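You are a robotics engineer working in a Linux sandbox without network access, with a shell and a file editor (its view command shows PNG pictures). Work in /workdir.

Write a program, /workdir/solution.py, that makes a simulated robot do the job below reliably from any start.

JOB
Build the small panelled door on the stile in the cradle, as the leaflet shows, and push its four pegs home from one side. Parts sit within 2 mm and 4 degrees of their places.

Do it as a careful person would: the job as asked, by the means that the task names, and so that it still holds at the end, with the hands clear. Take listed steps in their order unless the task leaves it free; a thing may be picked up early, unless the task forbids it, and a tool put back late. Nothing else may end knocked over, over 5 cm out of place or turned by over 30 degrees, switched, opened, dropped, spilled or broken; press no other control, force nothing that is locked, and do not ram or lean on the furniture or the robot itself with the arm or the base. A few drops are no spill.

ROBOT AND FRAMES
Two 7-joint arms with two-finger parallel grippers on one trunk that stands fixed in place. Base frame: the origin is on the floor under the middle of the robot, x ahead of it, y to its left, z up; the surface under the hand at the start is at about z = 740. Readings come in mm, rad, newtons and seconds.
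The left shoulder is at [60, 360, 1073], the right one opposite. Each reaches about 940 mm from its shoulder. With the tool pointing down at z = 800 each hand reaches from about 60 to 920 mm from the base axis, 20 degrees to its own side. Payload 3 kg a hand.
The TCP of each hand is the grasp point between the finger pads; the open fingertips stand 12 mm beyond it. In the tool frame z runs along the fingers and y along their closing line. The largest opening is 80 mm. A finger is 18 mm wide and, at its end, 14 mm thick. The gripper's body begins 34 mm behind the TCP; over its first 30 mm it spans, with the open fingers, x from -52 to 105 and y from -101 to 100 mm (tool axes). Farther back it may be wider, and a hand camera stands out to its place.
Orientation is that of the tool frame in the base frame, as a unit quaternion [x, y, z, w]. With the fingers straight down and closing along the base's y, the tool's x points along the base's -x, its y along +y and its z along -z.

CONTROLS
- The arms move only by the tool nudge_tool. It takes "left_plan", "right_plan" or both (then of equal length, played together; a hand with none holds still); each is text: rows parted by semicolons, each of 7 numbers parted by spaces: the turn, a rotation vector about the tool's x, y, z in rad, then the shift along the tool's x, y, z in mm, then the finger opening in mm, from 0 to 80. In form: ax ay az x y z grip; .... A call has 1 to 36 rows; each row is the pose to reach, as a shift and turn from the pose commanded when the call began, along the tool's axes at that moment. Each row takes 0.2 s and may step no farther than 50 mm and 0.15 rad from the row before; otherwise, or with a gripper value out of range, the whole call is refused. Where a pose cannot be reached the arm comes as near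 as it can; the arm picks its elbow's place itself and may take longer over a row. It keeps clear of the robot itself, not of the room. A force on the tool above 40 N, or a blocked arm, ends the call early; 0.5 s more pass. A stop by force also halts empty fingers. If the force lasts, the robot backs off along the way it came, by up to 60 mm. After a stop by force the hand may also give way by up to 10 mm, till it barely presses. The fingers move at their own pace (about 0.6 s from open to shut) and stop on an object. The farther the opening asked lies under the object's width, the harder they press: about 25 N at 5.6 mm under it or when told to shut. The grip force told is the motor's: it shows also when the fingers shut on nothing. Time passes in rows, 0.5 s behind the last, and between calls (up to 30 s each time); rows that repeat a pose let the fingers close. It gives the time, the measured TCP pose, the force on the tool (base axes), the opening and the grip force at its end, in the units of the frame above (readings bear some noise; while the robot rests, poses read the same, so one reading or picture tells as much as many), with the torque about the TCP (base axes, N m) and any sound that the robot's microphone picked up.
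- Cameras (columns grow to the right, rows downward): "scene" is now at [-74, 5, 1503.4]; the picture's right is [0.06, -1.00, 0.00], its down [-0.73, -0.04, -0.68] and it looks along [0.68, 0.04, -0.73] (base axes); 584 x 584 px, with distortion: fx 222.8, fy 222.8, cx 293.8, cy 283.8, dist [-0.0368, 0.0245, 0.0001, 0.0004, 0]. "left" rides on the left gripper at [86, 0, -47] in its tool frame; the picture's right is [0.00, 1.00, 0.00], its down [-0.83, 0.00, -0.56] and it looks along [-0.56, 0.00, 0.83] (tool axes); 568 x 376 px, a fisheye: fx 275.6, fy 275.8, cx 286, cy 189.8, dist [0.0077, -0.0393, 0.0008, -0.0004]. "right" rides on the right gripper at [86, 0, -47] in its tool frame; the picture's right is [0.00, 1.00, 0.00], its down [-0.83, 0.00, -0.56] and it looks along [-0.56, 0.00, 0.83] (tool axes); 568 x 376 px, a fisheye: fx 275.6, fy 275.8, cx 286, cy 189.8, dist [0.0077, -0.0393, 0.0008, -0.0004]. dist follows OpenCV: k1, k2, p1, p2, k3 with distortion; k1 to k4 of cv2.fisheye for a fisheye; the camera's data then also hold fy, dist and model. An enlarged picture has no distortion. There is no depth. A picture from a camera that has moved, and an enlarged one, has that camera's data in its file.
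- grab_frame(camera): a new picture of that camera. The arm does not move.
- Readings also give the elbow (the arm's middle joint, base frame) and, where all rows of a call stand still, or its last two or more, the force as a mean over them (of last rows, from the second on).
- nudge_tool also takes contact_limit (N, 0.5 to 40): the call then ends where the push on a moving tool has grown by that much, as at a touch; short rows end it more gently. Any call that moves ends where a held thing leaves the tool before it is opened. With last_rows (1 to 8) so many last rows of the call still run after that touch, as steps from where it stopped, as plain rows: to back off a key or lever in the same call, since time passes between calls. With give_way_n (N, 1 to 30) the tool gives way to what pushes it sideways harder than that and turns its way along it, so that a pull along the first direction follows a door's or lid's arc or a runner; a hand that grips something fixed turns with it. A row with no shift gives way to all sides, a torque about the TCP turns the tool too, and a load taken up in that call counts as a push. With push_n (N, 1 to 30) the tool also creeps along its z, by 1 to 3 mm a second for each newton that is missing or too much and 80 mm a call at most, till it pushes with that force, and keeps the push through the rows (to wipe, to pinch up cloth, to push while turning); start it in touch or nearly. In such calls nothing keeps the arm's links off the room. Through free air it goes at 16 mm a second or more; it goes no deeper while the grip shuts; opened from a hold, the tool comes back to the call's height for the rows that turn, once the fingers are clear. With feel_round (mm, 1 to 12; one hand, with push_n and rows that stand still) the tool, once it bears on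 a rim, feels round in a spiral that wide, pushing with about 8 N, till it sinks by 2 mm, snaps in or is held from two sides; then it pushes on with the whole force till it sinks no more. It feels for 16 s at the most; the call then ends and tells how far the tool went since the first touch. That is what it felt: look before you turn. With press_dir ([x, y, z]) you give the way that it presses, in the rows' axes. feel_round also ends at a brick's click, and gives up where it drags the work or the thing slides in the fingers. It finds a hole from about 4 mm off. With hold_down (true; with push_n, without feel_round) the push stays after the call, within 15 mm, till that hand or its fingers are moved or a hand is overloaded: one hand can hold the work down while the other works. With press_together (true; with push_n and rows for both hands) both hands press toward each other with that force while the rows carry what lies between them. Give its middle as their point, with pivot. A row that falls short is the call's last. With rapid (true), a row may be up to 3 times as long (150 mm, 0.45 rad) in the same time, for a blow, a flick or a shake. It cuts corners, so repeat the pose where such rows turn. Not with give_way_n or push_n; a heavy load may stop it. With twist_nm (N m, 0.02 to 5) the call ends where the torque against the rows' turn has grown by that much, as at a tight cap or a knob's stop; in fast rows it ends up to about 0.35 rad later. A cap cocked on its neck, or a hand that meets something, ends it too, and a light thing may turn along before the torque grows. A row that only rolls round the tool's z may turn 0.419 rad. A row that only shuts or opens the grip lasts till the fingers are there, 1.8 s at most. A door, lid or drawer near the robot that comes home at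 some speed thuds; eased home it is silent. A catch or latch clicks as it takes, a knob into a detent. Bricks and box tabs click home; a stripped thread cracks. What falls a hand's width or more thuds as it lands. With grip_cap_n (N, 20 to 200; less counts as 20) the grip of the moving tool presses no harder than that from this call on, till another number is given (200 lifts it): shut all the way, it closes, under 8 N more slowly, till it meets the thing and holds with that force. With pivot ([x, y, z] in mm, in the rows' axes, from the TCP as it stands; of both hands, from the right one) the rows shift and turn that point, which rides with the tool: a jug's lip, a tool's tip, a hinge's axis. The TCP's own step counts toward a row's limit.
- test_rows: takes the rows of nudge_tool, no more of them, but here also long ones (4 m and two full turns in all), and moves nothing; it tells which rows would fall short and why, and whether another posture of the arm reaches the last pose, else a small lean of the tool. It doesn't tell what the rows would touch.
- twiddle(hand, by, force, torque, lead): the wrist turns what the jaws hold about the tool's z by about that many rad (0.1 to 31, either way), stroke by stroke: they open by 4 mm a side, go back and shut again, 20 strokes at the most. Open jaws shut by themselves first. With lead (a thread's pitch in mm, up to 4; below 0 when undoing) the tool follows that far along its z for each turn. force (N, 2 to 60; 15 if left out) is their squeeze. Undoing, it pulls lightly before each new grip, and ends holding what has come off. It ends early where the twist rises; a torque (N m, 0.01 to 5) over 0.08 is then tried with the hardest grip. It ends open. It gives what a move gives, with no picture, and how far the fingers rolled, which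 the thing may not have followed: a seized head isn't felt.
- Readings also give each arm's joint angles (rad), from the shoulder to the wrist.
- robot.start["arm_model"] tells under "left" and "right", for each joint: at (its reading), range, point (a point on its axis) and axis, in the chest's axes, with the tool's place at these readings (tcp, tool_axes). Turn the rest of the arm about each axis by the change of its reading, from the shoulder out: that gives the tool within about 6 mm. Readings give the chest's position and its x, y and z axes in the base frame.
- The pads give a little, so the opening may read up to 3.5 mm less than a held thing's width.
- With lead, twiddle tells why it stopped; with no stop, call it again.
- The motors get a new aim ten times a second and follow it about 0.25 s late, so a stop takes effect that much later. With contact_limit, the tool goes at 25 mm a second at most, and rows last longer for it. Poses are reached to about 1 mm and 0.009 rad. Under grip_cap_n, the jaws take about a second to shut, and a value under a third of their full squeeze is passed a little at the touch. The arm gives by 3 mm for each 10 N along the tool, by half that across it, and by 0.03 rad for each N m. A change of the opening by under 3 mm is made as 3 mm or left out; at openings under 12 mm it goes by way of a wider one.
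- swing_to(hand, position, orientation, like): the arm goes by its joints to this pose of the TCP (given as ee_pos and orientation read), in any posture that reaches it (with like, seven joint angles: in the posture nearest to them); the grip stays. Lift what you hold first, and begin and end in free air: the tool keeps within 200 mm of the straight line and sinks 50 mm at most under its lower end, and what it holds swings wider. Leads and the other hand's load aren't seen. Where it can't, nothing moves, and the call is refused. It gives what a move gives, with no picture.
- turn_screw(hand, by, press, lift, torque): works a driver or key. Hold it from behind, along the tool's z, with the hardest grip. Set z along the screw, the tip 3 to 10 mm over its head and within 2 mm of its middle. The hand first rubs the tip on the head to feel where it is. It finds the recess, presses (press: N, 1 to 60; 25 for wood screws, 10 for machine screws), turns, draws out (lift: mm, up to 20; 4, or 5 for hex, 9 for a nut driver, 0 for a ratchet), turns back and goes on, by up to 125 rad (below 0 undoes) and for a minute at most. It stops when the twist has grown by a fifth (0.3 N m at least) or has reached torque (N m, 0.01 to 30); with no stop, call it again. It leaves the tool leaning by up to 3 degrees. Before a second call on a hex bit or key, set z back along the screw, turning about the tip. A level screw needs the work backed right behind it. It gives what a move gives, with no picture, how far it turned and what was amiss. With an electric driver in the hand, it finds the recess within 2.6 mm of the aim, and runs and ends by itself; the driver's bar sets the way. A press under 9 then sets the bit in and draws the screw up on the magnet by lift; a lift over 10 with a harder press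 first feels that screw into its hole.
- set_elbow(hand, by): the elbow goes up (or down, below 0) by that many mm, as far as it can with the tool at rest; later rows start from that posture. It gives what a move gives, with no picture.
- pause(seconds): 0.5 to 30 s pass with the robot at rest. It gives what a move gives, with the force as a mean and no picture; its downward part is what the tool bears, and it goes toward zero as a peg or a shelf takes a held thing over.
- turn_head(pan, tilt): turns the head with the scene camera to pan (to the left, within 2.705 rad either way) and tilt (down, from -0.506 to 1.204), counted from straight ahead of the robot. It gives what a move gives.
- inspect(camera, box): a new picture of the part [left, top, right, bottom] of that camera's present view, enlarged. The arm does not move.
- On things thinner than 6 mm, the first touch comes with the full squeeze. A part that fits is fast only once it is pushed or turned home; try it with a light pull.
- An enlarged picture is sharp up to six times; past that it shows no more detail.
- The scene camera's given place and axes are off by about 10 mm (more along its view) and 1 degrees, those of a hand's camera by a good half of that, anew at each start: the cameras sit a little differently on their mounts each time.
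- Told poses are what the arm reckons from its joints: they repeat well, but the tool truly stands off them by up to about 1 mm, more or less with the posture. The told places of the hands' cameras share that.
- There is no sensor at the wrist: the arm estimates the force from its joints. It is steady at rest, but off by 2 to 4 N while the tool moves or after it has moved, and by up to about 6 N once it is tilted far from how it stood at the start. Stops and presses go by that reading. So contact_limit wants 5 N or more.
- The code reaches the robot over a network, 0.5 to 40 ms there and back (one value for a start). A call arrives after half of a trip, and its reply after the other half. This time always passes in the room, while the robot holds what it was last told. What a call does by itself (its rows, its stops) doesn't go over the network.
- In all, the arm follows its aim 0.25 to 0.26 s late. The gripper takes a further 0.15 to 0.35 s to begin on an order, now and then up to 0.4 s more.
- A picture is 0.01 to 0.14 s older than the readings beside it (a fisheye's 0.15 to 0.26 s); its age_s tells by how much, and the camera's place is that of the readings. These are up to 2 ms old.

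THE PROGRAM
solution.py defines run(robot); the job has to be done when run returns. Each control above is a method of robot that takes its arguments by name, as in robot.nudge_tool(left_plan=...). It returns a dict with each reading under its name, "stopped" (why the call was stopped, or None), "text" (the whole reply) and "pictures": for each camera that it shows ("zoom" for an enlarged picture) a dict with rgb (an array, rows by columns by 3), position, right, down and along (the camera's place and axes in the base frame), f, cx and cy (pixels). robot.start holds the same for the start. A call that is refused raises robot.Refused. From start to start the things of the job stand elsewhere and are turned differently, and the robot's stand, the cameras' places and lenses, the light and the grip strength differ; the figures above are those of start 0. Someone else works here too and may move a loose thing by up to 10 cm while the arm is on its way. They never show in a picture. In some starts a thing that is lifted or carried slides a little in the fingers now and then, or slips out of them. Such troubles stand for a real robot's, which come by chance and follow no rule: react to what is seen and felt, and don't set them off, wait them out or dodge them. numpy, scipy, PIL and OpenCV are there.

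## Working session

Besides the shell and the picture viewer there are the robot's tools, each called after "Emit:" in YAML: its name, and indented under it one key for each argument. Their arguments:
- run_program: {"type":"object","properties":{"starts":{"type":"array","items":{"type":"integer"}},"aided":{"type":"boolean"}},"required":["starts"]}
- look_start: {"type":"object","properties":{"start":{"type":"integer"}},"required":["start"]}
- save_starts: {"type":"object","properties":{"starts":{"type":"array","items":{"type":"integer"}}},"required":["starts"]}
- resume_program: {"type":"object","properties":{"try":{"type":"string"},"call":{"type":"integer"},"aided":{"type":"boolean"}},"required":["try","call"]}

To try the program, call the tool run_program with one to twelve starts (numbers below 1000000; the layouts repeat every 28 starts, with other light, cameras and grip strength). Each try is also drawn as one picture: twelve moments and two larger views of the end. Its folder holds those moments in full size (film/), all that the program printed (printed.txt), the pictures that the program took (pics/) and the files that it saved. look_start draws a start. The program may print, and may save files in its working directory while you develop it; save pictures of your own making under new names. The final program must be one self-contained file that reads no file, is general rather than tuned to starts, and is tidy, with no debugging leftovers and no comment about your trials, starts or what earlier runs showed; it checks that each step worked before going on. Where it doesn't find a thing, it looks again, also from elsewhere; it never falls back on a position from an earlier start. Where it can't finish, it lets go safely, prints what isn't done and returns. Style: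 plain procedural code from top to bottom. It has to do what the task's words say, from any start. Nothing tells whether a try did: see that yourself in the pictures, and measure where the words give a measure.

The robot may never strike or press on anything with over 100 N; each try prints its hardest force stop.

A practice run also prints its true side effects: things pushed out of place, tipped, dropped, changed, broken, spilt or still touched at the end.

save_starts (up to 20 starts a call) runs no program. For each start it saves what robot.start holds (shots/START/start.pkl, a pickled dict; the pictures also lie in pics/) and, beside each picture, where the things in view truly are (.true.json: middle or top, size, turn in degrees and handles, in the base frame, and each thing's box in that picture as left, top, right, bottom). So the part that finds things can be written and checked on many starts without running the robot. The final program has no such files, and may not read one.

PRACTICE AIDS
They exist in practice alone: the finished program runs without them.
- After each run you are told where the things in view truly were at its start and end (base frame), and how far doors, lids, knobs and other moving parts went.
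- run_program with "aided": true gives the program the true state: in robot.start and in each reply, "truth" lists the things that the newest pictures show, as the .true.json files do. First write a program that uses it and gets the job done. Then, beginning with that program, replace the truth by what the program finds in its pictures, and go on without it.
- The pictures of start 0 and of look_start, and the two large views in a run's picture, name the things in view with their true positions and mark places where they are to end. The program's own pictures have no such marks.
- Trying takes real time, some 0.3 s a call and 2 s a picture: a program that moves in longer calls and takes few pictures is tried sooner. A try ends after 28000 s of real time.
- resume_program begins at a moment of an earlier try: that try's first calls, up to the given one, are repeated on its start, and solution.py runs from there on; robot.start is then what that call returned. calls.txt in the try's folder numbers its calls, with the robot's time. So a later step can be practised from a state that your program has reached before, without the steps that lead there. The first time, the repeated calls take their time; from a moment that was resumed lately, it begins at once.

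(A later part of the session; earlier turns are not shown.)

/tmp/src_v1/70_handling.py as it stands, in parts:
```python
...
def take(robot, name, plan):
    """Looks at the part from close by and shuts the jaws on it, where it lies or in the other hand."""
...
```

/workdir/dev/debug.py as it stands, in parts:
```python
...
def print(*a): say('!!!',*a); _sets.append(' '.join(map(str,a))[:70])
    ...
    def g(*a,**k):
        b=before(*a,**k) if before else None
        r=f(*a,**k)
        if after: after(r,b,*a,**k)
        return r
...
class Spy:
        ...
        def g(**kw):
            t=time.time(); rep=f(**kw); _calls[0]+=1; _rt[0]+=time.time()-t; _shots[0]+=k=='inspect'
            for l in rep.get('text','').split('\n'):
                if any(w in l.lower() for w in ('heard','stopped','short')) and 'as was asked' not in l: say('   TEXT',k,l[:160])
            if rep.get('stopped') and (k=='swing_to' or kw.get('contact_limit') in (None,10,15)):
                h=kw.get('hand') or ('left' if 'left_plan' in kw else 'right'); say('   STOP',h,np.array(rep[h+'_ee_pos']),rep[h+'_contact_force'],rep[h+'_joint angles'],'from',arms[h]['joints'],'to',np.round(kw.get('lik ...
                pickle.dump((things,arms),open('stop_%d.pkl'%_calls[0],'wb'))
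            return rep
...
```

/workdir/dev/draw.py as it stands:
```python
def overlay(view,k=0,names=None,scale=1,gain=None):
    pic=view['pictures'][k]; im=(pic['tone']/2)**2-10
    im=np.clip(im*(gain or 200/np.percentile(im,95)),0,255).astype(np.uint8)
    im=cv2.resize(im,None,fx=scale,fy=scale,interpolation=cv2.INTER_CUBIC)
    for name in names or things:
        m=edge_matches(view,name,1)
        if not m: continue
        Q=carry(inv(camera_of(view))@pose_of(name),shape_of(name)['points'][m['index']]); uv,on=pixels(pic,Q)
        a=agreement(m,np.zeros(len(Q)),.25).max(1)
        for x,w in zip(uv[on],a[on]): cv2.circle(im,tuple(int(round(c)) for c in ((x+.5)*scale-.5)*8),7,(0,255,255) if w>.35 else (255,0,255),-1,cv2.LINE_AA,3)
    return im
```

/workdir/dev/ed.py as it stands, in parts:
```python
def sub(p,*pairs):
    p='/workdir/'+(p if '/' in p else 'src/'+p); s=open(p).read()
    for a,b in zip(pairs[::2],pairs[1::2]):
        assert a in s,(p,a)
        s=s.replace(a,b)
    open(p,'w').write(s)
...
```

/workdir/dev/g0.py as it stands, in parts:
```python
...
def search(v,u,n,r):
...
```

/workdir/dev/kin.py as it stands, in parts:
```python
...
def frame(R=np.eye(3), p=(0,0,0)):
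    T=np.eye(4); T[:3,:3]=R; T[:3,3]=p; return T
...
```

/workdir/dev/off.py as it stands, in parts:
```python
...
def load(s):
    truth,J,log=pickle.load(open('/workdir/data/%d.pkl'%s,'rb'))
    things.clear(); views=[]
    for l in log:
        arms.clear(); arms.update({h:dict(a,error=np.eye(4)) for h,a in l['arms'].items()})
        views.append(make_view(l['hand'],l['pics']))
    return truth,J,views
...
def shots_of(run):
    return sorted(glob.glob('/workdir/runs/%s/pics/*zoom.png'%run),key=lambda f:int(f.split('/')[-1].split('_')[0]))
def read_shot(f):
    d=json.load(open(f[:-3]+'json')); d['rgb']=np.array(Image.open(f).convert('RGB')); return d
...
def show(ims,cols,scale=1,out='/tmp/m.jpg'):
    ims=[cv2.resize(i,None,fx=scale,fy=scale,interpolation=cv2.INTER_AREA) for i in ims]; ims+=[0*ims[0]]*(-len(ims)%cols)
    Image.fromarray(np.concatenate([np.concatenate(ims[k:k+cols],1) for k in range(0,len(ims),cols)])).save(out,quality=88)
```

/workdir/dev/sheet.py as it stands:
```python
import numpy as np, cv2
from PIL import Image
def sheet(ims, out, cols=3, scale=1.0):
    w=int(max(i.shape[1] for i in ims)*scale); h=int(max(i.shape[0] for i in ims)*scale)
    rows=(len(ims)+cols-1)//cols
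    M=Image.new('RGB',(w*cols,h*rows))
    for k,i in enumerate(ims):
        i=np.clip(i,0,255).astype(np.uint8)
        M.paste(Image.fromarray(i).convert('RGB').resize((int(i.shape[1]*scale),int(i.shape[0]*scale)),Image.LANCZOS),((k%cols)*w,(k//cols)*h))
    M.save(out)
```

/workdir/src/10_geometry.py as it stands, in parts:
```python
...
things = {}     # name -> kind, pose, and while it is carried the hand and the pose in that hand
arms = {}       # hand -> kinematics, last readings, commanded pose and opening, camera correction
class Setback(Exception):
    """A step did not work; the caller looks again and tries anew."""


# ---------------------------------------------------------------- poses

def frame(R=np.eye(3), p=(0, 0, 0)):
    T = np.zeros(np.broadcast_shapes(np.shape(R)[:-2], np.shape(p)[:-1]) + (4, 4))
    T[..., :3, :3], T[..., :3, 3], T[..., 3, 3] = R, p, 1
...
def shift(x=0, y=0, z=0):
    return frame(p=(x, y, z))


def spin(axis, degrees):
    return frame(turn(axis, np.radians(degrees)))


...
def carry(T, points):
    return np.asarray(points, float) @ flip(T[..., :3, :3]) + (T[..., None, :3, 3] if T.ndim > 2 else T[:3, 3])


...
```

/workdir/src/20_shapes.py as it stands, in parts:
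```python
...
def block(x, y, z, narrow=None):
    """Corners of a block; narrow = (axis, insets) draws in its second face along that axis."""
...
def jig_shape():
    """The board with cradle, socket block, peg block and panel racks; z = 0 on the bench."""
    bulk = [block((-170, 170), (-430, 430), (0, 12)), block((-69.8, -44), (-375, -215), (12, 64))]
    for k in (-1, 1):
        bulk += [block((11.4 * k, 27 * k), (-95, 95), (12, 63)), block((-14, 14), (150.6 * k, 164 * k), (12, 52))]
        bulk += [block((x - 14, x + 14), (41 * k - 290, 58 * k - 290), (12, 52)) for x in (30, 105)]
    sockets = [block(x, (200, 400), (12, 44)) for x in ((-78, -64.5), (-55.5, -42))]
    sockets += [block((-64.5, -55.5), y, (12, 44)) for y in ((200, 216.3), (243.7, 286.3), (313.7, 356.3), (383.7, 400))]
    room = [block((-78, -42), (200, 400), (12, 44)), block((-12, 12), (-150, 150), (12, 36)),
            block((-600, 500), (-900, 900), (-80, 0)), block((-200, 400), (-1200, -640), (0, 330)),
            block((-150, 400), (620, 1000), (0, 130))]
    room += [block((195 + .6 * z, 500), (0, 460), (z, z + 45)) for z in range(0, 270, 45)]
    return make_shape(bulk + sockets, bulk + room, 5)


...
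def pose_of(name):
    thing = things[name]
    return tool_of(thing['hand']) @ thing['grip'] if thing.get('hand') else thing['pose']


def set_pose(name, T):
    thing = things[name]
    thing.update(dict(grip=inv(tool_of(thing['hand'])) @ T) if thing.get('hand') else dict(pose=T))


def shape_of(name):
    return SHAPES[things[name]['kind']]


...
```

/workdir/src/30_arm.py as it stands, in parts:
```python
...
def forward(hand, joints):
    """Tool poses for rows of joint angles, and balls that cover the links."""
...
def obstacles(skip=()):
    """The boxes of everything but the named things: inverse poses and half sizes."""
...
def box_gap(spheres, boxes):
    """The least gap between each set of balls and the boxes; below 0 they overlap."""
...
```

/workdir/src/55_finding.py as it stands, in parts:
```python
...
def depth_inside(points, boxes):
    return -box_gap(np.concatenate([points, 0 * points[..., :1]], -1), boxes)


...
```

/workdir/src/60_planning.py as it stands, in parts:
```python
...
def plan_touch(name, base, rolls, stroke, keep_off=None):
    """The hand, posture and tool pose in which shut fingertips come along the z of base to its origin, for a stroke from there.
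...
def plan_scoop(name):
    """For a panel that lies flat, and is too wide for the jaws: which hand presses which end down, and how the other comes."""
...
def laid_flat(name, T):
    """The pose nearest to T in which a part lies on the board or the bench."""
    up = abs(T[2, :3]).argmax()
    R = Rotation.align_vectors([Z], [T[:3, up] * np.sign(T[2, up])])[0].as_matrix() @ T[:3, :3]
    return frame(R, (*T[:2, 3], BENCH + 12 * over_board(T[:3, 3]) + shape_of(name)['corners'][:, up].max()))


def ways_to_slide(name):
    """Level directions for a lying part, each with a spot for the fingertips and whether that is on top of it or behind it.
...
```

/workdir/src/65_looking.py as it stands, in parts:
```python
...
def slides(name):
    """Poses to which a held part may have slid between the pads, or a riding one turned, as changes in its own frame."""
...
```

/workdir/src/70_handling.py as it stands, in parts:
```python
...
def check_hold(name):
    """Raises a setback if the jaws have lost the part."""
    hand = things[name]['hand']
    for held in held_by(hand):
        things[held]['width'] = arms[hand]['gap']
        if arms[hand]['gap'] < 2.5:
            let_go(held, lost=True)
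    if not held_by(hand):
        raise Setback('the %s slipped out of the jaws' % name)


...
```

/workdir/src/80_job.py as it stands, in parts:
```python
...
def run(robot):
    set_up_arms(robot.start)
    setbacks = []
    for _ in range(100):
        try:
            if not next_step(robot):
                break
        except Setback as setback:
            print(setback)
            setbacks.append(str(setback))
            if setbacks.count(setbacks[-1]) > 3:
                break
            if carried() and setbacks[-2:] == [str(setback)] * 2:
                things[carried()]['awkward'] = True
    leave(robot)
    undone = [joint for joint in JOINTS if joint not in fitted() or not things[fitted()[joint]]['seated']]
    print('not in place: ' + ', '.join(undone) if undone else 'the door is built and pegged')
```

```bash
cd /workdir; grep "STOP" runs/069_start118/log.txt | sed 's/  */ /g' | cut -c1-260; ls runs/069_start118/stop*; python3 - <<'EOF'
import re
L=open('/workdir/runs/069_start118/calls.txt').read().split('\n')
import glob
for f in sorted(glob.glob('/workdir/runs/069_start118/stop*')):
    n=int(re.findall(r'stop_(\d+)',f)[0]); print(L[n-5:n])
EOF
cat > /tmp/t.py <<'EOF'
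exec(open('/workdir/dev/off.py').read())
t,a=pickle.load(open('/workdir/runs/069_start106/stop_73.pkl','rb')); things.update(t); arms.update(a)
for q in ([-0.176, 0.881, -0.222, 1.309, 1.108, 1.613, 0.152],[-0.14,0.99,-0.24,1.33,1.37,1.7,0.64]):
    T,l=forward('left',np.array(q)); print(T[:3]); print(l.round()); print(box_gap(l[:,None],obstacles()))
EOF
python3 /tmp/t.py; ls runs/069_start106/film; python3 -c "
import json;d=json.load(open('/workdir/start0/pics/000_scene.json'));print(d.keys())"; ls shots | tr '\n' ' '
```

```text
[ 437 135] STOP left [805.3 330.3 804.5] [-1.8, -0.9, 0.0] [-0.059, 0.965, 0.138, 1.285, -0.133, 0.899, -1.466] from [-0.05 1.04 0.12 1.25 -0.14 0.85 -1.46] to 0 0
[1147 439] STOP right [ 643.8 24.6 1009.3] [-1.8, 0.8, 0.3] [0.843, 0.628, -0.34, 1.337, 0.143, 1.321, 1.674] from [ 0.69 0.5 0.06 1.76 -0.05 1.24 0.31] to [ 0.86 0.63 -0.36 1.33 0.15 1.33 1.67] [ 644. 25. 1009.]
[1372 519] STOP right [ 556.4 -110.4 996.1] [0.2, -0.5, 1.5] [0.374, 0.096, -0.07, 2.225, 0.946, 0.916, -0.75] from [ 0.4 0.15 -0.06 2.23 1.41 0.86 -0.09] to [ 0.49 0.09 -0.2 2.23 0.94 0.94 -0.93] [ 553. -118. 996.]
[1509 567] STOP right [613.9 0.2 976.2] [-0.2, -0.5, 0.5] [0.183, 0.475, 0.442, 1.712, -0.168, 1.007, -1.653] from [ 0.14 0.56 0.65 2.06 -0.08 0.68 -2.24] to [ 0.21 0.48 0.38 1.55 -0.19 1.19 -1.49] [ 649. -29. 1024.]
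[1715 647] STOP right [486.9 164. 904.3] [-0.9, 1.9, 1.3] [0.415, 0.651, 0.358, 1.721, 0.803, 0.953, -1.555] from [ 0.44 0.53 0.23 1.9 1.31 0.82 -1.87] to [ 0.44 0.65 0.33 1.72 0.82 0.96 -1.55] [487. 164. 904.]
runs/069_start118/stop_135.pkl
runs/069_start118/stop_439.pkl
runs/069_start118/stop_519.pkl
runs/069_start118/stop_567.pkl
runs/069_start118/stop_647.pkl
['131 147.4 s nudge_tool', '132 150.3 s nudge_tool', '133 151.8 s nudge_tool', '134 152.9 s nudge_tool', '135 155.0 s nudge_tool']
['435 538.3 s pause', '436 538.3 s inspect', '437 538.3 s inspect', '438 542.1 s swing_to', '439 545.0 s swing_to']
['515 655.6 s inspect', '516 655.6 s inspect', '517 659.3 s swing_to', '518 661.2 s swing_to', '519 663.0 s swing_to']
['563 731.6 s pause', '564 731.6 s inspect', '565 731.6 s inspect', '566 734.4 s swing_to', '567 736.0 s swing_to']
['643 848.5 s inspect', '644 848.5 s inspect', '645 851.2 s swing_to', '646 852.7 s swing_to', '647 854.5 s swing_to']
[[ -0.64  -0.77  -0.02 746.03]
 [ -0.37   0.32  -0.87 414.37]
 [  0.67  -0.55  -0.49 910.25]]
[[ 180.  381. 1173.   75.]
 [ 347.  430. 1212.   85.]
 [ 482.  474. 1214.   65.]
 [ 583.  520. 1138.   55.]
 [ 684.  567. 1063.   66.]
 [ 733.  539. 1111.   52.]
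 [ 623.  498. 1177.   48.]]
[357.1  385.56 333.03 229.64 128.52 196.03 275.25]
[[ -0.12  -0.99   0.03 746.98]
 [ -0.25  -0.    -0.97 369.64]
 [  0.96  -0.12  -0.25 873.18]]
[[ 191.  378. 1160.   75.]
 [ 363.  422. 1179.   85.]
 [ 497.  463. 1163.   65.]
 [ 588.  508. 1075.   55.]
 [ 679.  552.  987.   66.]
 [ 734.  541. 1037.   52.]
 [ 632.  499. 1115.   48.]]
[343.14 352.95 287.78 174.76  59.25 124.37 216.61]
00_0s.png
01_24s.png
02_84s.png
03_107s.png
04_141s.png
05_198s.png
06_247s.png
07_343s.png
08_428s.png
09_534s.png
10_738s.png
11_813s.png
dict_keys(['position', 'right', 'down', 'along', 'f', 'cx', 'cy', 'fy', 'dist', 'model', 'age_s'])
0 1 10 11 12 13 17 18 19 2 20 21 22 23 24 25 26 27 3 4 5 6 7 8 9 
```

```bash
cd /workdir; sed -n 70,80p runs/069_start106/calls.txt; python3 - <<'EOF'
from PIL import Image
import glob
ims=[Image.open('runs/069_start106/film/'+f).convert('RGB') for f in ('00_0s.png','02_84s.png','11_813s.png')]
print(ims[0].size)
W=ims[0].size[0]; s=W/584
out=Image.new('RGB',(1500,1068))
for k,i in enumerate(ims): out.paste(i.crop([int(v*s) for v in (60,130,310,380)]).resize((500,500),Image.LANCZOS),(500*k,0))
z=sorted(glob.glob('runs/069_start106/pics/*zoom.png'))
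out.paste(Image.open(z[0]).convert('RGB'),(0,500)); out.paste(Image.open(z[27]).convert('RGB'),(570,500))
out.save('/tmp/m.jpg',quality=85)
EOF
```

```text
70 46.4 s inspect
71 78.3 s nudge_tool
72 80.4 s swing_to
73 82.5 s swing_to
74 83.8 s nudge_tool
75 84.7 s swing_to
76 86.0 s nudge_tool
77 86.9 s swing_to
78 88.2 s nudge_tool
79 89.5 s swing_to
80 90.5 s pause
(640, 400)
```

View /tmp/m.jpg

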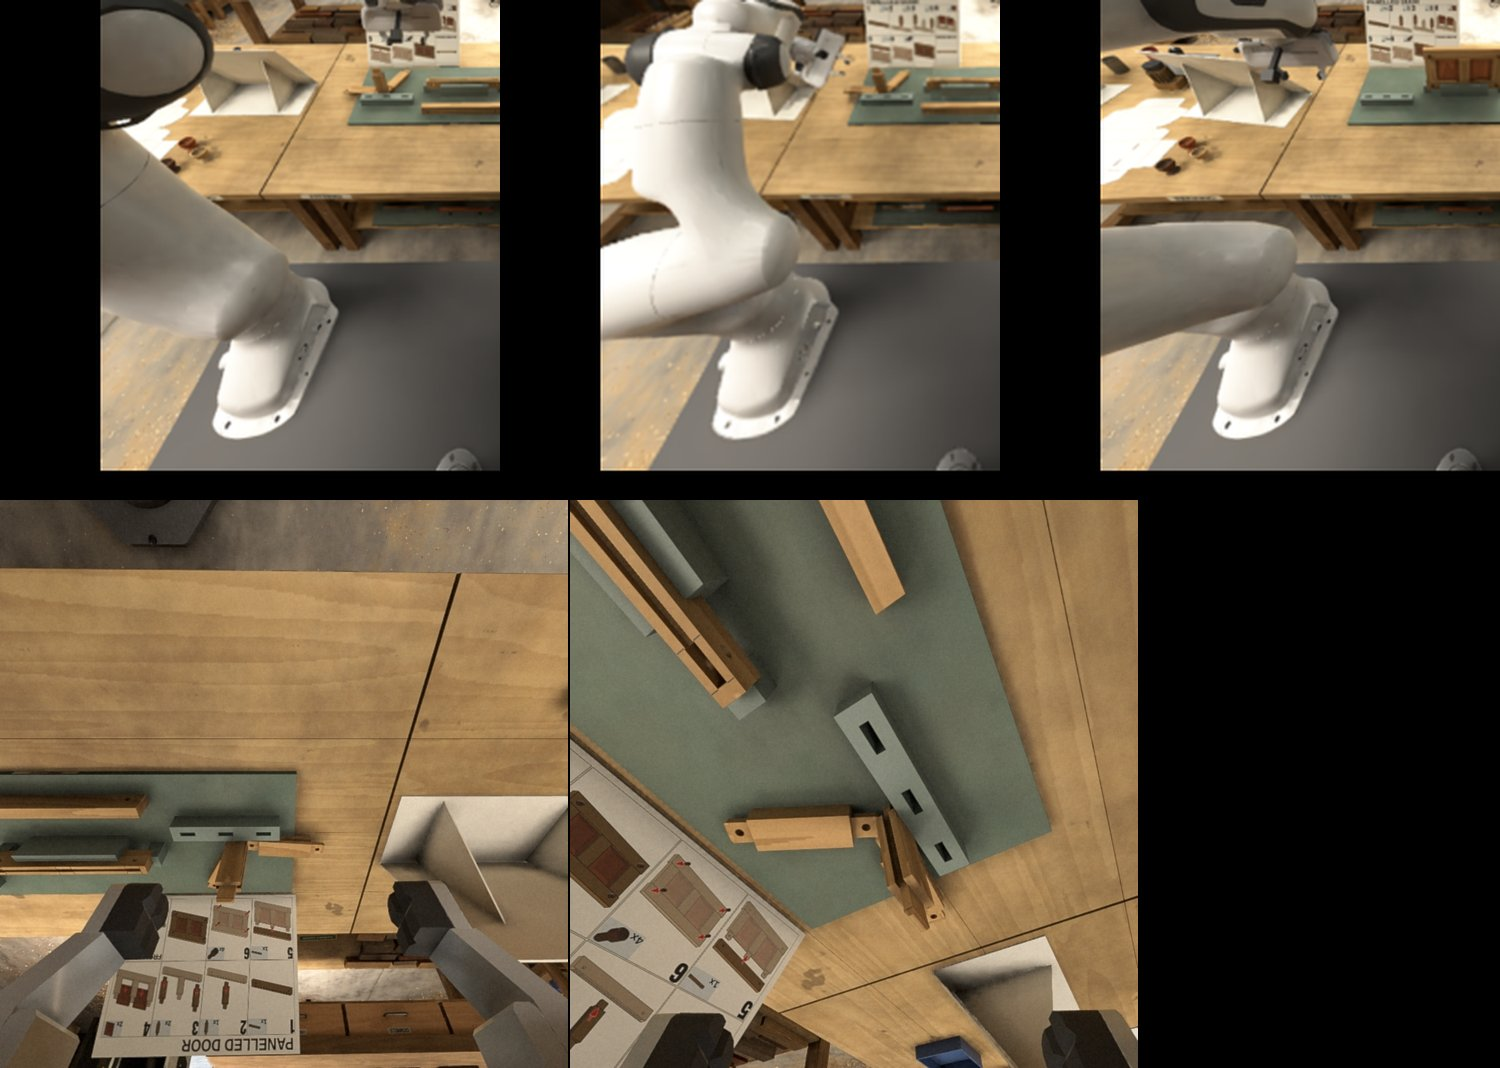

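```bash
cd /workdir; cat > /tmp/t.py <<'EOF'
exec(open('/workdir/dev/off.py').read())
import os
ims=[]
runs=[r for r in sorted(os.listdir('runs')) if r[:3] in('068','069','065')]
seen=set()
for run in runs:
    s=int(run.split('start')[1])
    F=shots_of(run)
    if s in seen or not F: continue
    seen.add(s)
    im=np.array(Image.open('runs/%s/film/00_0s.png'%run).convert('RGB'))[60:200,130:510].copy()
    cv2.putText(im,str(s),(170,135),0,.6,(0,0,255),2); ims.append(im)
show(ims,4,1)
d=read_shot(shots_of('069_start106')[0]); 
def ray(u,v): return np.array(d['right'])*(u-d['cx'])/d['f']+np.array(d['down'])*(v-d['cy'])/d['f']+np.array(d['along'])
p=np.array(d['position']); print(p)
for n,(u,v) in dict(base_near=(400,297),base_far=(382,363),gusset_foot=(443,302),gap=(430,170)).items():
    r=ray(u,v); print(n,p+r*(742-p[2])/r[2])
r=ray(504,422); g=p+ray(443,302)*(742-p[2])/ray(443,302)[2]; print('gusset top',p+r*(g[1]-p[1])/r[1])
EOF
python3 /tmp/t.py
```

```text
Traceback (most recent call last):
  File "/tmp/t.py", line 11, in <module>
    im=np.array(Image.open('runs/%s/film/00_0s.png'%run).convert('RGB'))[60:200,130:510].copy()
                ~~~~~~~~~~^^^^^^^^^^^^^^^^^^^^^^^^^^^^^^
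FileNotFoundError: [Errno 2] No such file or directory: 'runs/065_start85/film/00_0s.png'
```

View /tmp/m.jpg

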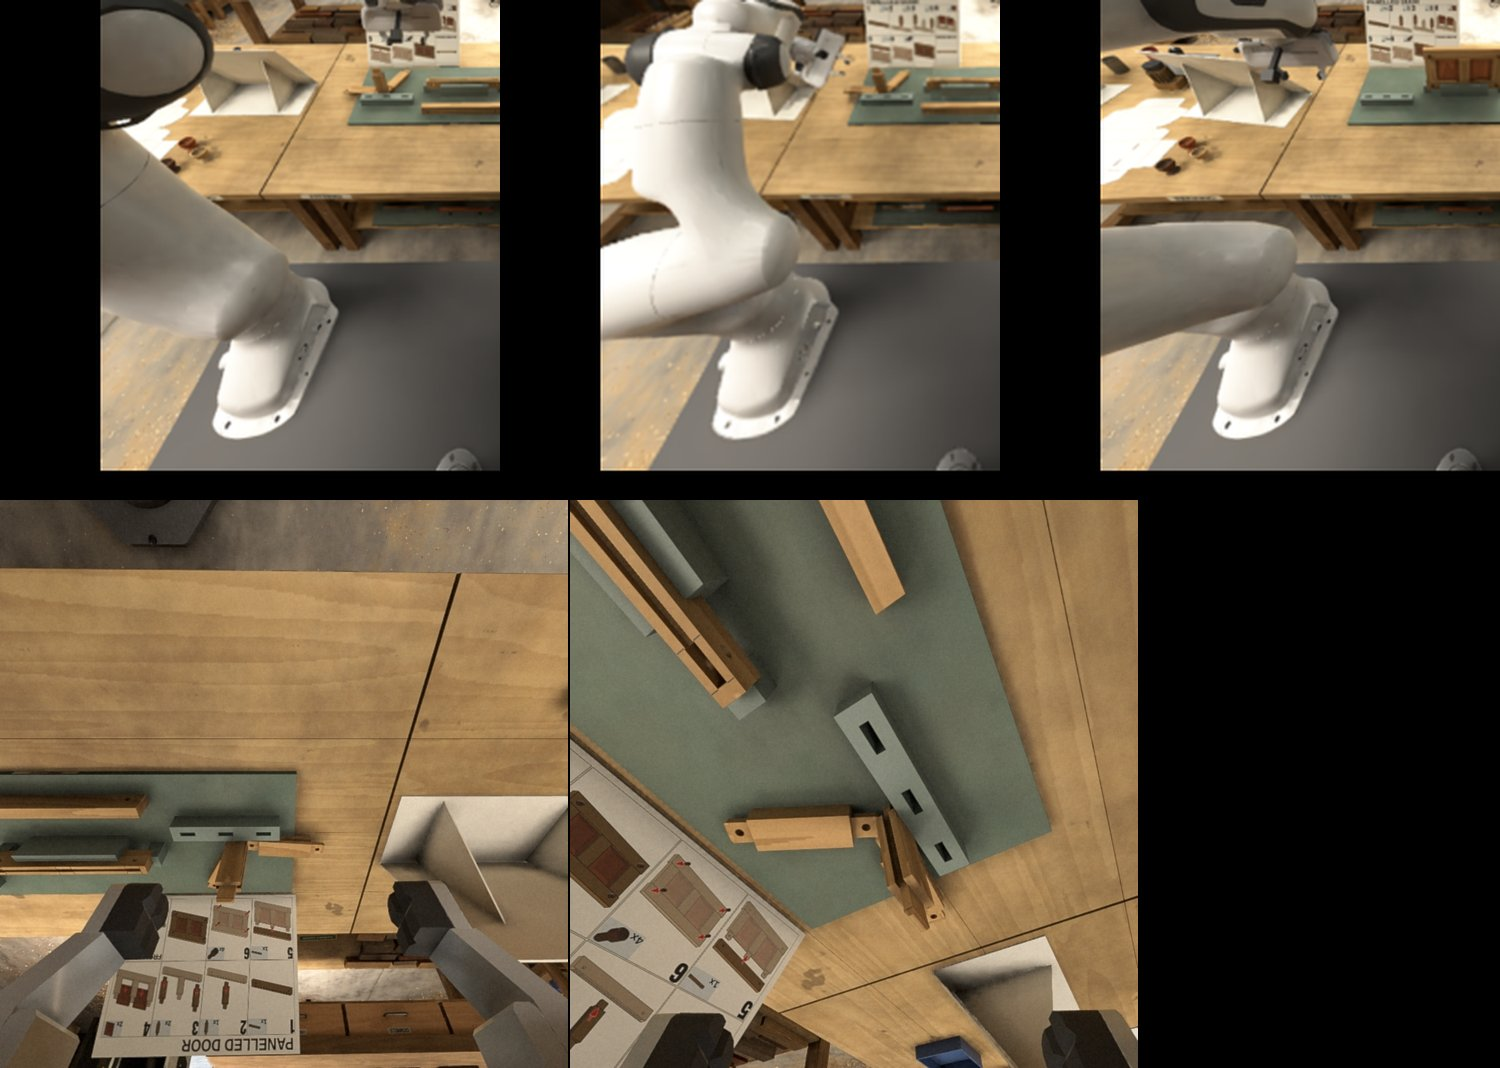

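```bash
cd /workdir; sed -i "s/if s in seen or not F: continue/if s in seen or not os.path.exists('runs\/%s\/film\/00_0s.png'%run): continue/" /tmp/t.py; python3 /tmp/t.py
```

```text
[ 383.5  379.  1135.8]
base_near [670.52 598.99 742.  ]
base_far [857.31 605.07 742.  ]
gusset_foot [682.41 684.22 742.  ]
gap [450.   585.29 742.  ]
gusset top [737.07 684.22 944.17]
```

View /tmp/m.jpg

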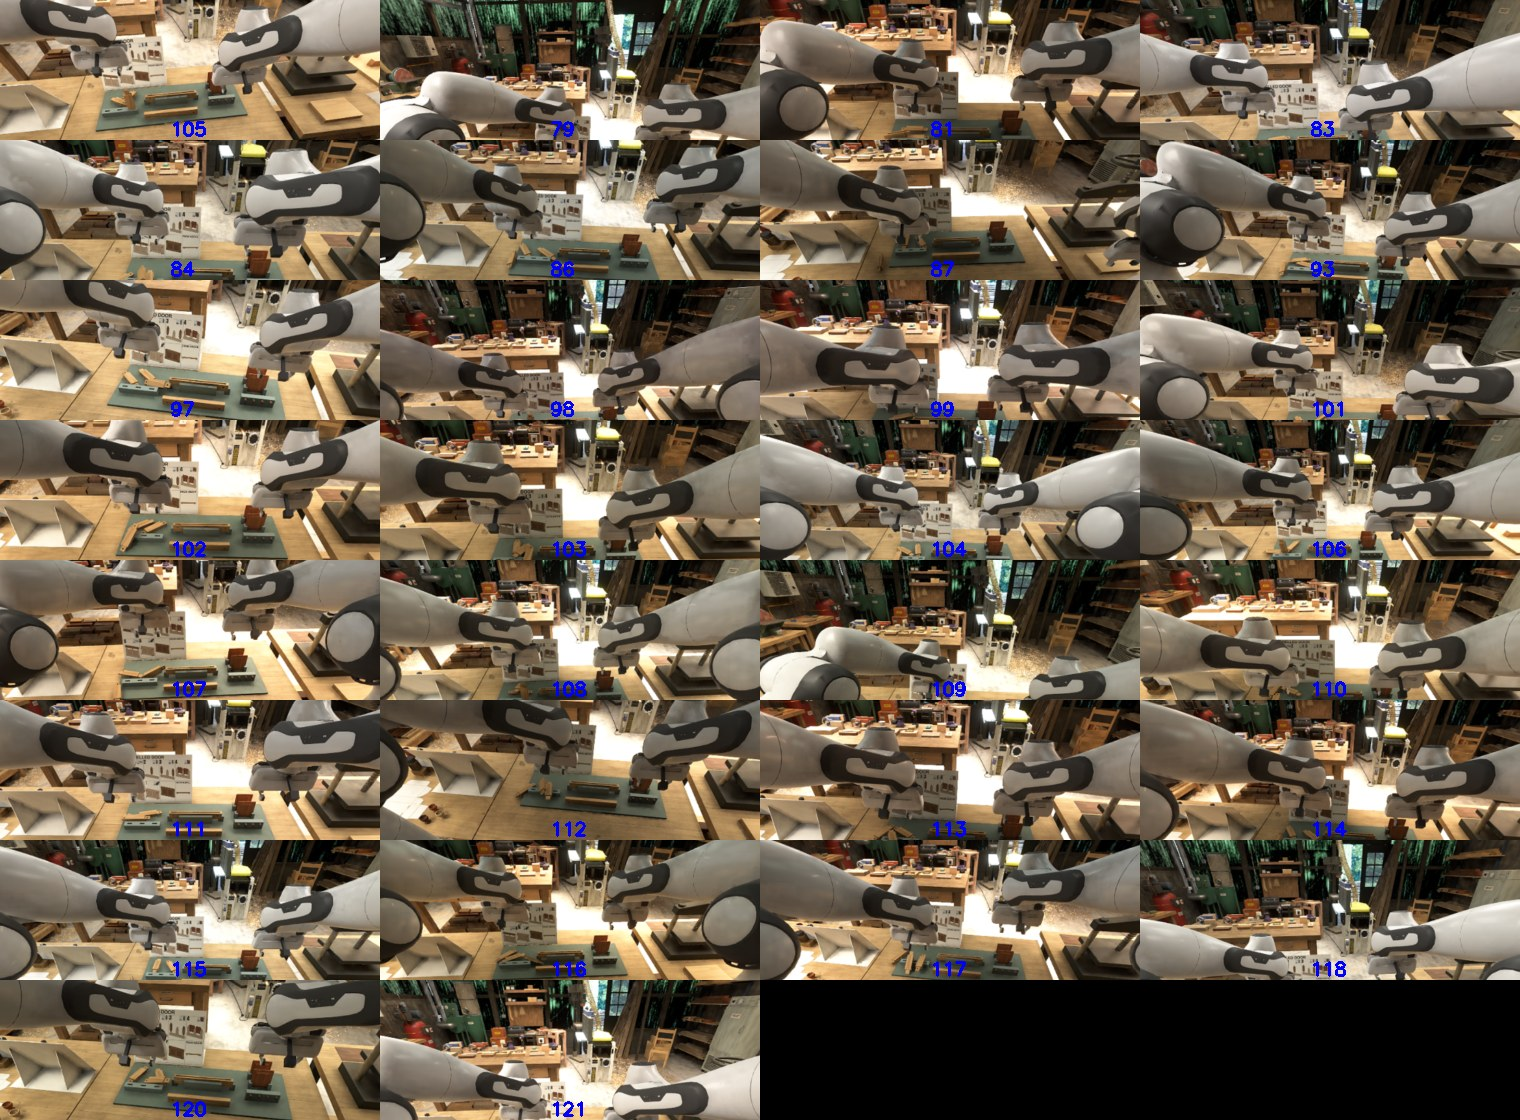

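```bash
cd /workdir; python3 - <<'EOF'
import glob,re,os
n=0
for d in sorted(glob.glob('runs/0[4-6]*')):
    f=d+'/log.txt' if os.path.exists(d+'/log.txt') else d+'/printed.txt'
    if not os.path.exists(f): continue
    L=open(f).read().split('\n')
    if any('DROP' in l for l in L) or not any('calibrated' in l for l in L): continue
    n+=1; take=None; out=[]; slides=[]
    for l in L:
        m=re.search(r'(\d+)\] take (\S+ \S+) .*(left|right) w (\S+)',l)
        if m: take=m
        if 'slipped out' in l and take: out.append('%s/%s/%s'%(take.group(2),take.group(3)[0],take.group(4)))
        m=re.search(r'refit v\d+ (\S+ \S+) score (\S+).*moved \[(.*?)\].*gap',l)
        if m and float(m.group(2))>.5:
            v=[float(x) for x in m.group(3).split()]
            t=sum(x*x for x in v[:3])**.5; r=sum(x*x for x in (v[4:] if 'peg' in m.group(1) else v[3:]))**.5
            if t>4.5 or r>7: slides.append('%s %.0f/%.0f'%(m.group(1),t,r))
    if out: print(d[5:],out,slides[:8])
print(n)
EOF
grep -n "gripper_force\|grip force" -r runs/069_start118/log.txt | head -2; sed -n '/take far panel/,/take top stile/p' runs/069_start118/log.txt | sed 's/  */ /g' | cut -c1-150 | head -8
```

```text
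045_start21 ['far panel/r/14.0', 'top stile/r/22.0'] ['far panel 6/2']
045_start26 ['rail 1/l/40.0'] ['peg 3 2/11']
045_start27 ['rail 3/r/40.0'] ['rail 3 20/10', 'rail 3 38/11', 'rail 3 11/3', 'rail 2 12/15']
051_start55 ['top stile/r/22.0'] ['rail 2 5/4', 'rail 3 7/1', 'near panel 6/3', 'far panel 5/5', 'top stile 22/0']
051_start59 ['rail 1/l/40.0'] []
052_start67 ['rail 2/l/40.0'] ['far panel 5/3']
052_start71 ['far panel/r/14.0', 'far panel/r/14.0', 'far panel/r/14.0'] []
052_start73 ['rail 2/l/40.0'] []
052_start75 ['top stile/r/22.0'] ['far panel 9/12', 'far panel 7/10']
052_start77 ['rail 3/l/40.0'] []
065_start86 ['far panel/r/14.0'] []
065_start93 ['rail 3/r/26.0'] ['rail 2 8/5']
065_start99 ['far panel/r/14.0'] []
069_start110 ['rail 3/l/40.0'] []
069_start118 ['rail 3/l/40.0', 'top stile/r/22.0', 'top stile/r/22.0', 'top stile/r/22.0'] []
069_start119 ['rail 1/l/40.0'] []
069_start120 ['far panel/r/14.0'] []
61
[ 954 360] take far panel panel right w 14.0 skew -12 tcp in part [ 0. 8.78 31.9 ] z [ 0. -0.26 -0.97] from None
[ 962 367] refit v24 far panel score 0.73 n [402] moved [-0.1 -0.1 0.1 -0.1 0. -0. ] at [ 895.2 -410.7 811.9] views [0.62] [0.5]
[ 971 371] gap right 17.1
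[ 984 377] refit v25 far panel score 0.85 n [180] moved [-0.5 0.2 0.1 0.3 0. -0. ] at [ 903.8 -410. 878.5] views [0.5] [0.6] gap 14.0
[1009 387] insert far panel left panel right short 16 z [-0. 0.26 -0.96]
[1028 398] refit v26 far panel score 0.62 n [178, 491] moved [-0.1 -0.8 1. -0.1 0. -0.4] at [ 789.8 -57.7 1043. ] views [0.73 0.7 ] [0.8 0.2] gap 14.0
[1043 407] refit v27 far panel score 0.64 n [177, 494] moved [-0.3 -0.1 -0.6 -0. -0. 0.1] at [ 790.4 -57. 1012.2] views [0.75 0.7 ] [0.7 0.2] gap 14.0
[1094 411] push right asked 128.8 went 128.9 limit 8 True F [-1.9 1.1 0.1]
```

```bash
cd /workdir; python3 - <<'EOF'
exec(open('/workdir/dev/ed.py').read())
sub('20_shapes.py','block((-150, 400), (620, 1000), (0, 130))','block((-140, 400), (612, 1200), (0, 280))')
sub('10_geometry.py','''tries anew."""

''','''tries anew."""


class Slip(Setback):
    """A part has left the jaws."""

''')
sub('70_handling.py',"raise Setback('the %s slipped out","raise Slip('the %s slipped out")
sub('80_job.py','''            setbacks.append(str(setback))
''','''            setbacks = ([] if isinstance(setback, Slip) else setbacks) + [str(setback)]
''')
EOF
cat dev/cover.py; sed -n 1,60p dev/drops.py | cut -c1-220; tail -4 runs/069_start119/log.txt | cut -c1-200; tail -3 runs/065_start85/log.txt | cut -c1-200; nproc
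```

```text
exec(open('/workdir/dev/drops.py').read().split("if __name__")[0])
from multiprocessing import Pool
import copy,collections
D=pickle.load(open('/workdir/data/drops.pkl','rb'))
class Done(Exception): pass
trace=[]
def lift(robot,name,plan): raise Done('pick%s'%('*' if plan['width']==8 or norm(plan['tool'][:3,3])>100 else ''))
def scoop(robot,name,plan): raise Done('scoop')
def put_aside(robot,name):
    if name==CUR[0]: raise Done('aside')
    if not plan_pick(name,ways_in(name,resting_places(name)))[1]: raise Setback('no grip on other')
    trace.append('other'); set_pose(name,resting_places(name)[0]['pose'])
def shove(robot,name,plan):
    trace.append('drag' if plan.get('on_top') else 'shove'); T=plan['tool']
    if plan.get('on_top'):
        if not over_board(pose_of(name)[:3,3]): set_pose(name,frame(p=plan['stroke'])@pose_of(name))
        return
    m,d=model(name,'<body mocap="true" pos="%s" quat="%s"><geom type="box" size=".009 .014 .02" pos="0 0 -.008"/></body>'%(v(T[:3,3]),q(T)))
    N=int(norm(plan['stroke'])*15)
    for k in range(N):
        d.mocap_pos[0]=(T[:3,3]+plan['stroke']*k/N)/1000; mujoco.mj_step(m,d)
        if d.ncon and min(d.contact.dist)<-.002: break
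    d.mocap_pos[0][2]+=.3; mujoco.mj_step(m,d,1000); set_pose(name,got(d))
CUR=[None]
def setup(i):
    o=copy.deepcopy(D[i]); things.clear(); things.update(o['things']); arms.update(o['arms']); CUR[0]=o['name']; return o['name']
_loose=loose
def loose(kind=None): return [n for n in _loose(kind) if kind is None or n==CUR[0]]
def one(i):
    n=setup(i); kind=things[n]['kind']; trace.clear(); t0=time.time(); T=inv(pose_of('jig'))@pose_of(n); r='NONE'
    if T[2,3]<0: r='floor'
    for _ in range(5*(r!='floor')):
        try: fit_next(None,kind)
        except Done as e: r=str(e); break
        except Setback as e:
            if 'no grip' in str(e): break
    return kind[-5:],r,i,np.round(T[:3,3]).astype(int).tolist(),np.round(T[2,:3],1).tolist(),list(trace),round(time.time()-t0)
if __name__=='__main__':
    N=int(sys.argv[1]); I=[i for k in sys.argv[2:] for i in ([int(k)] if k.isdigit() else [i for i,o in enumerate(D) if k in o['things'][o['name']]['kind']][:N])]
    with Pool(2) as P: R=P.map(one,I,1)
    for k in sorted({r[0] for r in R}):
        print(k,dict(collections.Counter('+'.join(sorted(set(r[5]))+[r[1]]) for r in R if r[0]==k)),'max t',max(r[6] for r in R if r[0]==k))
        for r in R:
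            if r[:2]==(k,'NONE'): print('  ',*r[2:6])
# my own drop model: where would a part come to rest if it left the jaws somewhere on its way
exec(open('/workdir/dev/off.py').read())
import mujoco
def q(T): x=Rotation.from_matrix(T[:3,:3]).as_quat(); return ' '.join(map(str,x[[3,0,1,2]]))
def v(a): return ' '.join('%.5f'%(x/1000) for x in np.ravel(a))
def model(name,extra=''):
    kind=things[name]['kind']; T=pose_of(name); g=''; assets=''
    for B,h in zip(*obstacles([name])):
        B=inv(B)
        if h[1]==900: B=shift(820,0,700); h=np.array([500,1300,40])
        g+='<geom type="box" pos="%s" quat="%s" size="%s"/>'%(v(B[:3,3]),q(B),v(h))
    if kind=='panel':
        bl=[block((-3,3),(-48.9,48.9),(-57,57))]+[block((3*k,7*k),(-39.7,39.7),(-49.2,49.2),(0,(0,11.2,11.2))) for k in (-1,1)]
        assets=''.join('<mesh name="m%d" vertex="%s"/>'%(i,v(b)) for i,b in enumerate(bl)); p=''.join('<geom type="mesh" mesh="m%d"/>'%i for i in range(3))
    elif kind=='peg': p='<geom type="cylinder" fromto="-.014 0 0 0 0 0" size=".0065" condim="6" friction=".5 .002 .0003"/><geom type="cylinder" fromto="0 0 0 .021 0 0" size=".0039"/>'
    else: p=''.join('<geom type="box" pos="%s" size="%s"/>'%(v(m),v(h)) for m,h in shape_of(name)['boxes'])
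    m=mujoco.MjModel.from_xml_string('<mujoco><option timestep=".001" cone="elliptic" impratio="5"/><default><geom density="650" friction=".55" solref=".005 1"/></default><asset>%s</asset><worldbody>%s<body pos="%s" quat
    return m,mujoco.MjData(m)
def got(d): return frame(Rotation.from_quat(d.qpos[[4,5,6,3]]).as_matrix(),d.qpos[:3]*1000)
def fall(name,vel=0):
    m,d=model(name); d.qvel[:6]=vel; mujoco.mj_step(m,d,1800); return got(d)
if __name__=='__main__':
    import copy
    rng=np.random.default_rng(1); out=[]
    for f in sorted(glob.glob('/workdir/runs/065_*/refits.pkl')):
        R=pickle.load(open(f,'rb'))
        for a,b in zip(R,R[1:]):
            n=a['name']
            if n==b['name'] and b['things'][n].get('hand') and sum(bool(t.get('hand')) for t in b['things'].values())==1:
                P=[]
                for r in (a,b): arms.update(r['arms']); things.clear(); things.update(copy.deepcopy(r['things'])); P.append(pose_of(n))
                P[1]=min((P[1]@S for S in SYMMETRIES.get(things[n]['kind'],[np.eye(4)])),key=lambda T:apart(P[0],T)[1])
                if apart(*P)[0]<70: continue
                let_go(n)
                for _ in range(2):
                    T=P[0]@twist(untwist(inv(P[0])@P[1])*rng.random())
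                    while depth_inside(carry(T,shape_of(n)['skin']),obstacles([n]))>-8: T=shift(-3,0,4)@T
                    set_pose(n,T); E=fall(n,rng.normal(0,1,6)*[.04,.04,.04,1,1,1]); set_pose(n,E)
                    out.append(dict(name=n,things=copy.deepcopy(things),arms=copy.deepcopy(arms),start=T))
    pickle.dump(out,open('/workdir/data/drops.pkl','wb'))
    import collections; print(collections.Counter(o['things'][o['name']]['kind'] for o in out))
[ 847 321]  votes {'rail 1': ('end', [-88.0, 0.0, -398.0])}
[ 847 321] !!! the rail 1 has slid in the jaws
[ 847 321] --- step
[ 850 322]  gap right 39.5
[2272 1185]  refit v85 peg 4 score 0.77 n [51] moved [-0.4  0.  -0.4 -0.7  0.2  0.1] at [ 719.6 -325.7  792. ] views [0.58] [0.7]
[2279 1189]  gap right 11.8
[2285 1193]  refit v86 peg 4 score 0.81 n [86] moved [ 0.2 -0.2  0.3 -1.6 -2.2 -0.3] at [ 684.7 -326.1  790.6] views [0.42] [0.4] gap 11.8
2
```

```bash
cd /workdir; grep -v "votes\|--- step\|TEXT" runs/069_start119/log.txt | tail -22 | sed 's/  */ /g; s/tcp in part//' | cut -c1-175; echo; grep '!!!' runs/065_start85/log.txt | cut -c1-110; time python3 dev/cover.py 60 panel
```

```text
[ 626 206] take rail 2 end rail left w 40.0 skew 0  [5. 0. 0.] z [ 0. 0. -1.] from None
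[ 634 214] refit v12 rail 2 score 0.76 n [302] moved [-0.1 0. 0. -0. 0.2 -0.3] at [ 525.5 -191.2 750.7] views [0.57] [0.1]
[ 640 218] gap left 40.1
[ 648 222] refit v13 rail 2 score 0.81 n [267] moved [ 0.2 -0. 0.2 -0. -0.1 -0.1] at [ 525.2 -191.3 810.8] views [0.27] [0.3] gap 40.1
[ 659 227] insert rail 2 right end rail left short 0 z [ 1. -0. -0.]
[ 680 238] refit v14 rail 2 score 0.69 n [259, 320] moved [-0.2 -0.1 -0.1 0.1 -0.2 -0.1] at [789.8 -46.6 931.8] views [0.52 0.61] [1.1 0.4] gap 40.1
[ 697 247] refit v15 rail 2 score 0.66 n [260, 327] moved [-0.1 -0.2 0. 0. 0. 0. ] at [790.4 -47.2 901.9] views [0.52 0.59] [1.2 0.3] gap 40.1
[ 711 249] push left asked 37.2 went 33.7 limit 8 True F [-2.7 2.7 2.2]
[ 725 259] refit v16 rail 2 score 0.80 n [256, 322] moved [ 0.4 0.1 -0. 0. 0. -0.1] at [790.6 -46.5 868.1] views [0.6 0.65] [0.3 0.2]
[ 725 259] SEATED rail 2 right end rail [0.15 0.47 0.1 ] jig [790.21 79.5 739.73 -0.02]
[ 729 261] take rail 1 end rail left w 22.0 skew 0  [ 0. 3. -40.] z [ 0.19 -0. -0.98] from None
[ 738 269] refit v17 rail 1 score 0.84 n [487] moved [-0.1 -0.1 0.1 -0.1 0. -0.3] at [597.4 434. 767.6] views [0.64] [0.5]
[ 746 273] gap left 22.0
[ 754 277] refit v18 rail 1 score 0.83 n [341] moved [-0.1 -0.2 -0.2 0.1 -0.2 -0.5] at [597.5 433.7 827.3] views [0.57] [0.4] gap 22.0
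[ 769 282] take rail 1 end rail right w 40.0 skew 0  [ 8.9 0. 40.78] z [ 0.51 0.84 -0.19] from left
[ 783 290] refit v19 rail 1 score 0.87 n [253] moved [ 0.9 0.8 0.3 -0.1 0.3 0.2] at [599.3 23.3 930.4] views [0.7] [1.1] gap 22.0
[ 795 294] gap right 39.5
[ 809 302] refit v20 rail 1 score 0.84 n [192] moved [ 0.2 -0.1 -0.1 -0. -0.3 -0.1] at [599.1 23.4 930.2] views [0.63] [1.] gap 39.5
[ 825 309] insert rail 1 left end rail right short 0 z [ 0.97 0. -0.25]
[ 847 321] refit v21 rail 1 score 0.80 n [197, 275] moved [-0.4 0.2 -1.1 0.2 -0.2 0.3] at [790.3 205.2 930.2] views [0.68 0.72] [1.3 0.4] gap 39.5
[ 847 321] !!! the rail 1 has slid in the jaws
[ 850 322] gap right 39.5

[ 930 418] !!! the far panel has slid in the jaws
[1083 507] !!! there is no way to bring the far panel to its place
[1221 568] !!! no free way for the left arm
[1233 573] !!! the right arm stopped on its way: stopped (right hand): the held thing left the tool; the comma
[1239 575] !!! the right arm stopped on its way: stopped (right hand): the held thing left the tool; the comma
[1246 580] !!! the far panel is not where it was
[1654 778] !!! there is no way to bring the far panel to its place
[1743 824] !!! the far panel is not where it was
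panel {'NONE': 12, 'pick': 18, 'other+pick*': 4, 'pick*': 16, 'other+NONE': 6} max t 170
   8 [76, 52, 41] [0.9, 0.0, -0.5] []
   9 [124, -111, 19] [1.0, 0.0, -0.0] []
   36 [50, -291, 55] [1.0, -0.0, 0.0] []
   37 [48, -285, 59] [0.9, 0.4, -0.3] []
   38 [-247, 46, 7] [-1.0, 0.0, 0.0] ['other']
   39 [-222, 21, 12] [-1.0, 0.2, -0.0] ['other', 'other', 'other', 'other', 'other']
   67 [-43, 66, 63] [0.5, 0.0, 0.9] ['other']
   86 [109, 78, 19] [-1.0, 0.0, 0.0] []
   112 [-98, -87, 61] [-1.0, -0.1, 0.0] ['other']
   142 [75, -94, 42] [0.9, 0.0, 0.5] []
   143 [185, -56, 16] [1.0, 0.0, 0.2] []
   164 [84, -62, 44] [-0.9, 0.3, -0.3] []
   165 [177, -228, 18] [1.0, -0.0, -0.2] []
   166 [54, -294, 57] [1.0, -0.0, 0.0] []
   188 [78, -40, 43] [0.9, -0.4, 0.2] []
   193 [-115, -7, 59] [-1.0, -0.0, -0.0] ['other']
   213 [88, -52, 19] [1.0, -0.0, 0.0] []
   216 [-100, -12, 59] [-1.0, 0.0, 0.0] ['other']
real	3m40.061s
user	6m44.234s
sys	0m26.973s
```

```bash
cd /workdir; ls runs/069_start120/state* | tr '\n' ' '; cat > /tmp/t.py <<'EOF'
exec(open('/workdir/dev/off.py').read())
t,a=pickle.load(open('/workdir/runs/069_start120/state_404.pkl','rb')); things.update(t); arms.update(a)
name='far panel'; T=pose_of(name); print(T)
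boxes=obstacles([name])
for way,spot,on_top in ways_to_slide(name):
    out=[]
    for distance in (25,65,105,145,185):
        end = laid_flat(name, frame(p=way * distance) @ T)
        passed = np.array([frame(p=way * mm) @ T for mm in range(5, distance + 15, 5)] + [end])
        free = depth_inside(carry(passed, shape_of(name)['skin']), boxes).max() < 4
        base, stroke = frame(np.c_[np.cross(Z, way), way, -Z], spot), way * (distance + 12 * (not on_top))
        plan = plan_touch(name, base, range(0, 360, 30 if on_top else 90), stroke)
        set_pose(name,end); h=plan_scoop(name); set_pose(name,T)
        out.append('%d%d%d'%(free,bool(plan),bool(h)))
    print(way,spot,on_top,out)
# scoop map
for yaw in (0,30,60,90,120,150):
    print('yaw',yaw)
    for x in (540,490,440,390):
        row=''
        for y in range(-400,401,80):
            set_pose(name,shift(x,y,747)@spin(Z,yaw)@spin(Y,-90)); p=plan_scoop(name); row+=p['hand'][0] if p else '.'
        print('  ',x,row,end='')
    print()
EOF
time python3 /tmp/t.py
```

```text
runs/069_start120/state_0.pkl runs/069_start120/state_174.pkl runs/069_start120/state_233.pkl runs/069_start120/state_291.pkl runs/069_start120/state_347.pkl runs/069_start120/state_371.pkl runs/069_start120/state_372.pkl runs/069_start120/state_404.pkl runs/069_start120/state_443.pkl runs/069_start120/state_459.pkl runs/069_start120/state_491.pkl runs/069_start120/state_521.pkl runs/069_start120/state_551.pkl runs/069_start120/state_70.pkl runs/069_start120/state_98.pkl [[ -0.23   0.97   0.   595.23]
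 [ -0.    -0.     1.   -32.17]
 [  0.97   0.23   0.   753.44]
 [  0.     0.     0.     1.  ]]
[-1.  0. -0.] [661.95 -32.32 762.05] False ['100', '100', '100', '100', '100']
[-1.  0. -0.] [661.9  -55.52 762.03] False ['100', '100', '100', '100', '100']
[-1.  0. -0.] [662.    -9.12 762.07] False ['100', '100', '100', '100', '100']
[-1.  0. -0.] [595.23 -32.17 760.44] True ['110', '110', '110', '110', '110']
[ 1. -0.  0.] [528.5  -32.03 739.83] False ['000', '000', '000', '000', '000']
[ 1. -0.  0.] [528.46 -55.23 739.81] False ['000', '000', '000', '000', '000']
[ 1. -0.  0.] [528.55  -8.83 739.85] False ['000', '000', '000', '000', '000']
[ 1. -0.  0.] [595.23 -32.17 760.44] True ['010', '000', '000', '000', '000']
[-0. -1. -0.] [595.38  44.83 750.98] False ['010', '010', '010', '010', '010']
[-0. -1. -0.] [576.29  44.87 746.54] False ['010', '010', '010', '010', '010']
[-0. -1. -0.] [614.47  44.78 755.42] False ['010', '010', '010', '010', '010']
[-0. -1. -0.] [595.23 -32.17 760.44] True ['010', '010', '010', '010', '010']
[0. 1. 0.] [ 595.07 -109.17  750.9 ] False ['010', '010', '010', '010', '010']
[0. 1. 0.] [ 575.98 -109.13  746.46] False ['010', '010', '010', '010', '010']
[0. 1. 0.] [ 614.16 -109.22  755.34] False ['010', '010', '010', '010', '010']
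[0. 1. 0.] [595.23 -32.17 760.44] True ['010', '010', '010', '010', '010']
yaw 0
   540 ...........   490 ...........   440 ...........   390 ...........
yaw 30
   540 ...........   490 ...........   440 ...........   390 ...........
yaw 60
   540 ...........   490 ...........   440 ...........   390 ...........
yaw 90
   540 ...........   490 ...........   440 ...........   390 ...........
yaw 120
   540 ...........   490 ...........   440 ...........   390 ...........
yaw 150
   540 ...........   490 ...........   440 ...........   390 ...........
real	3m35.192s
user	6m4.027s
sys	0m46.686s
```

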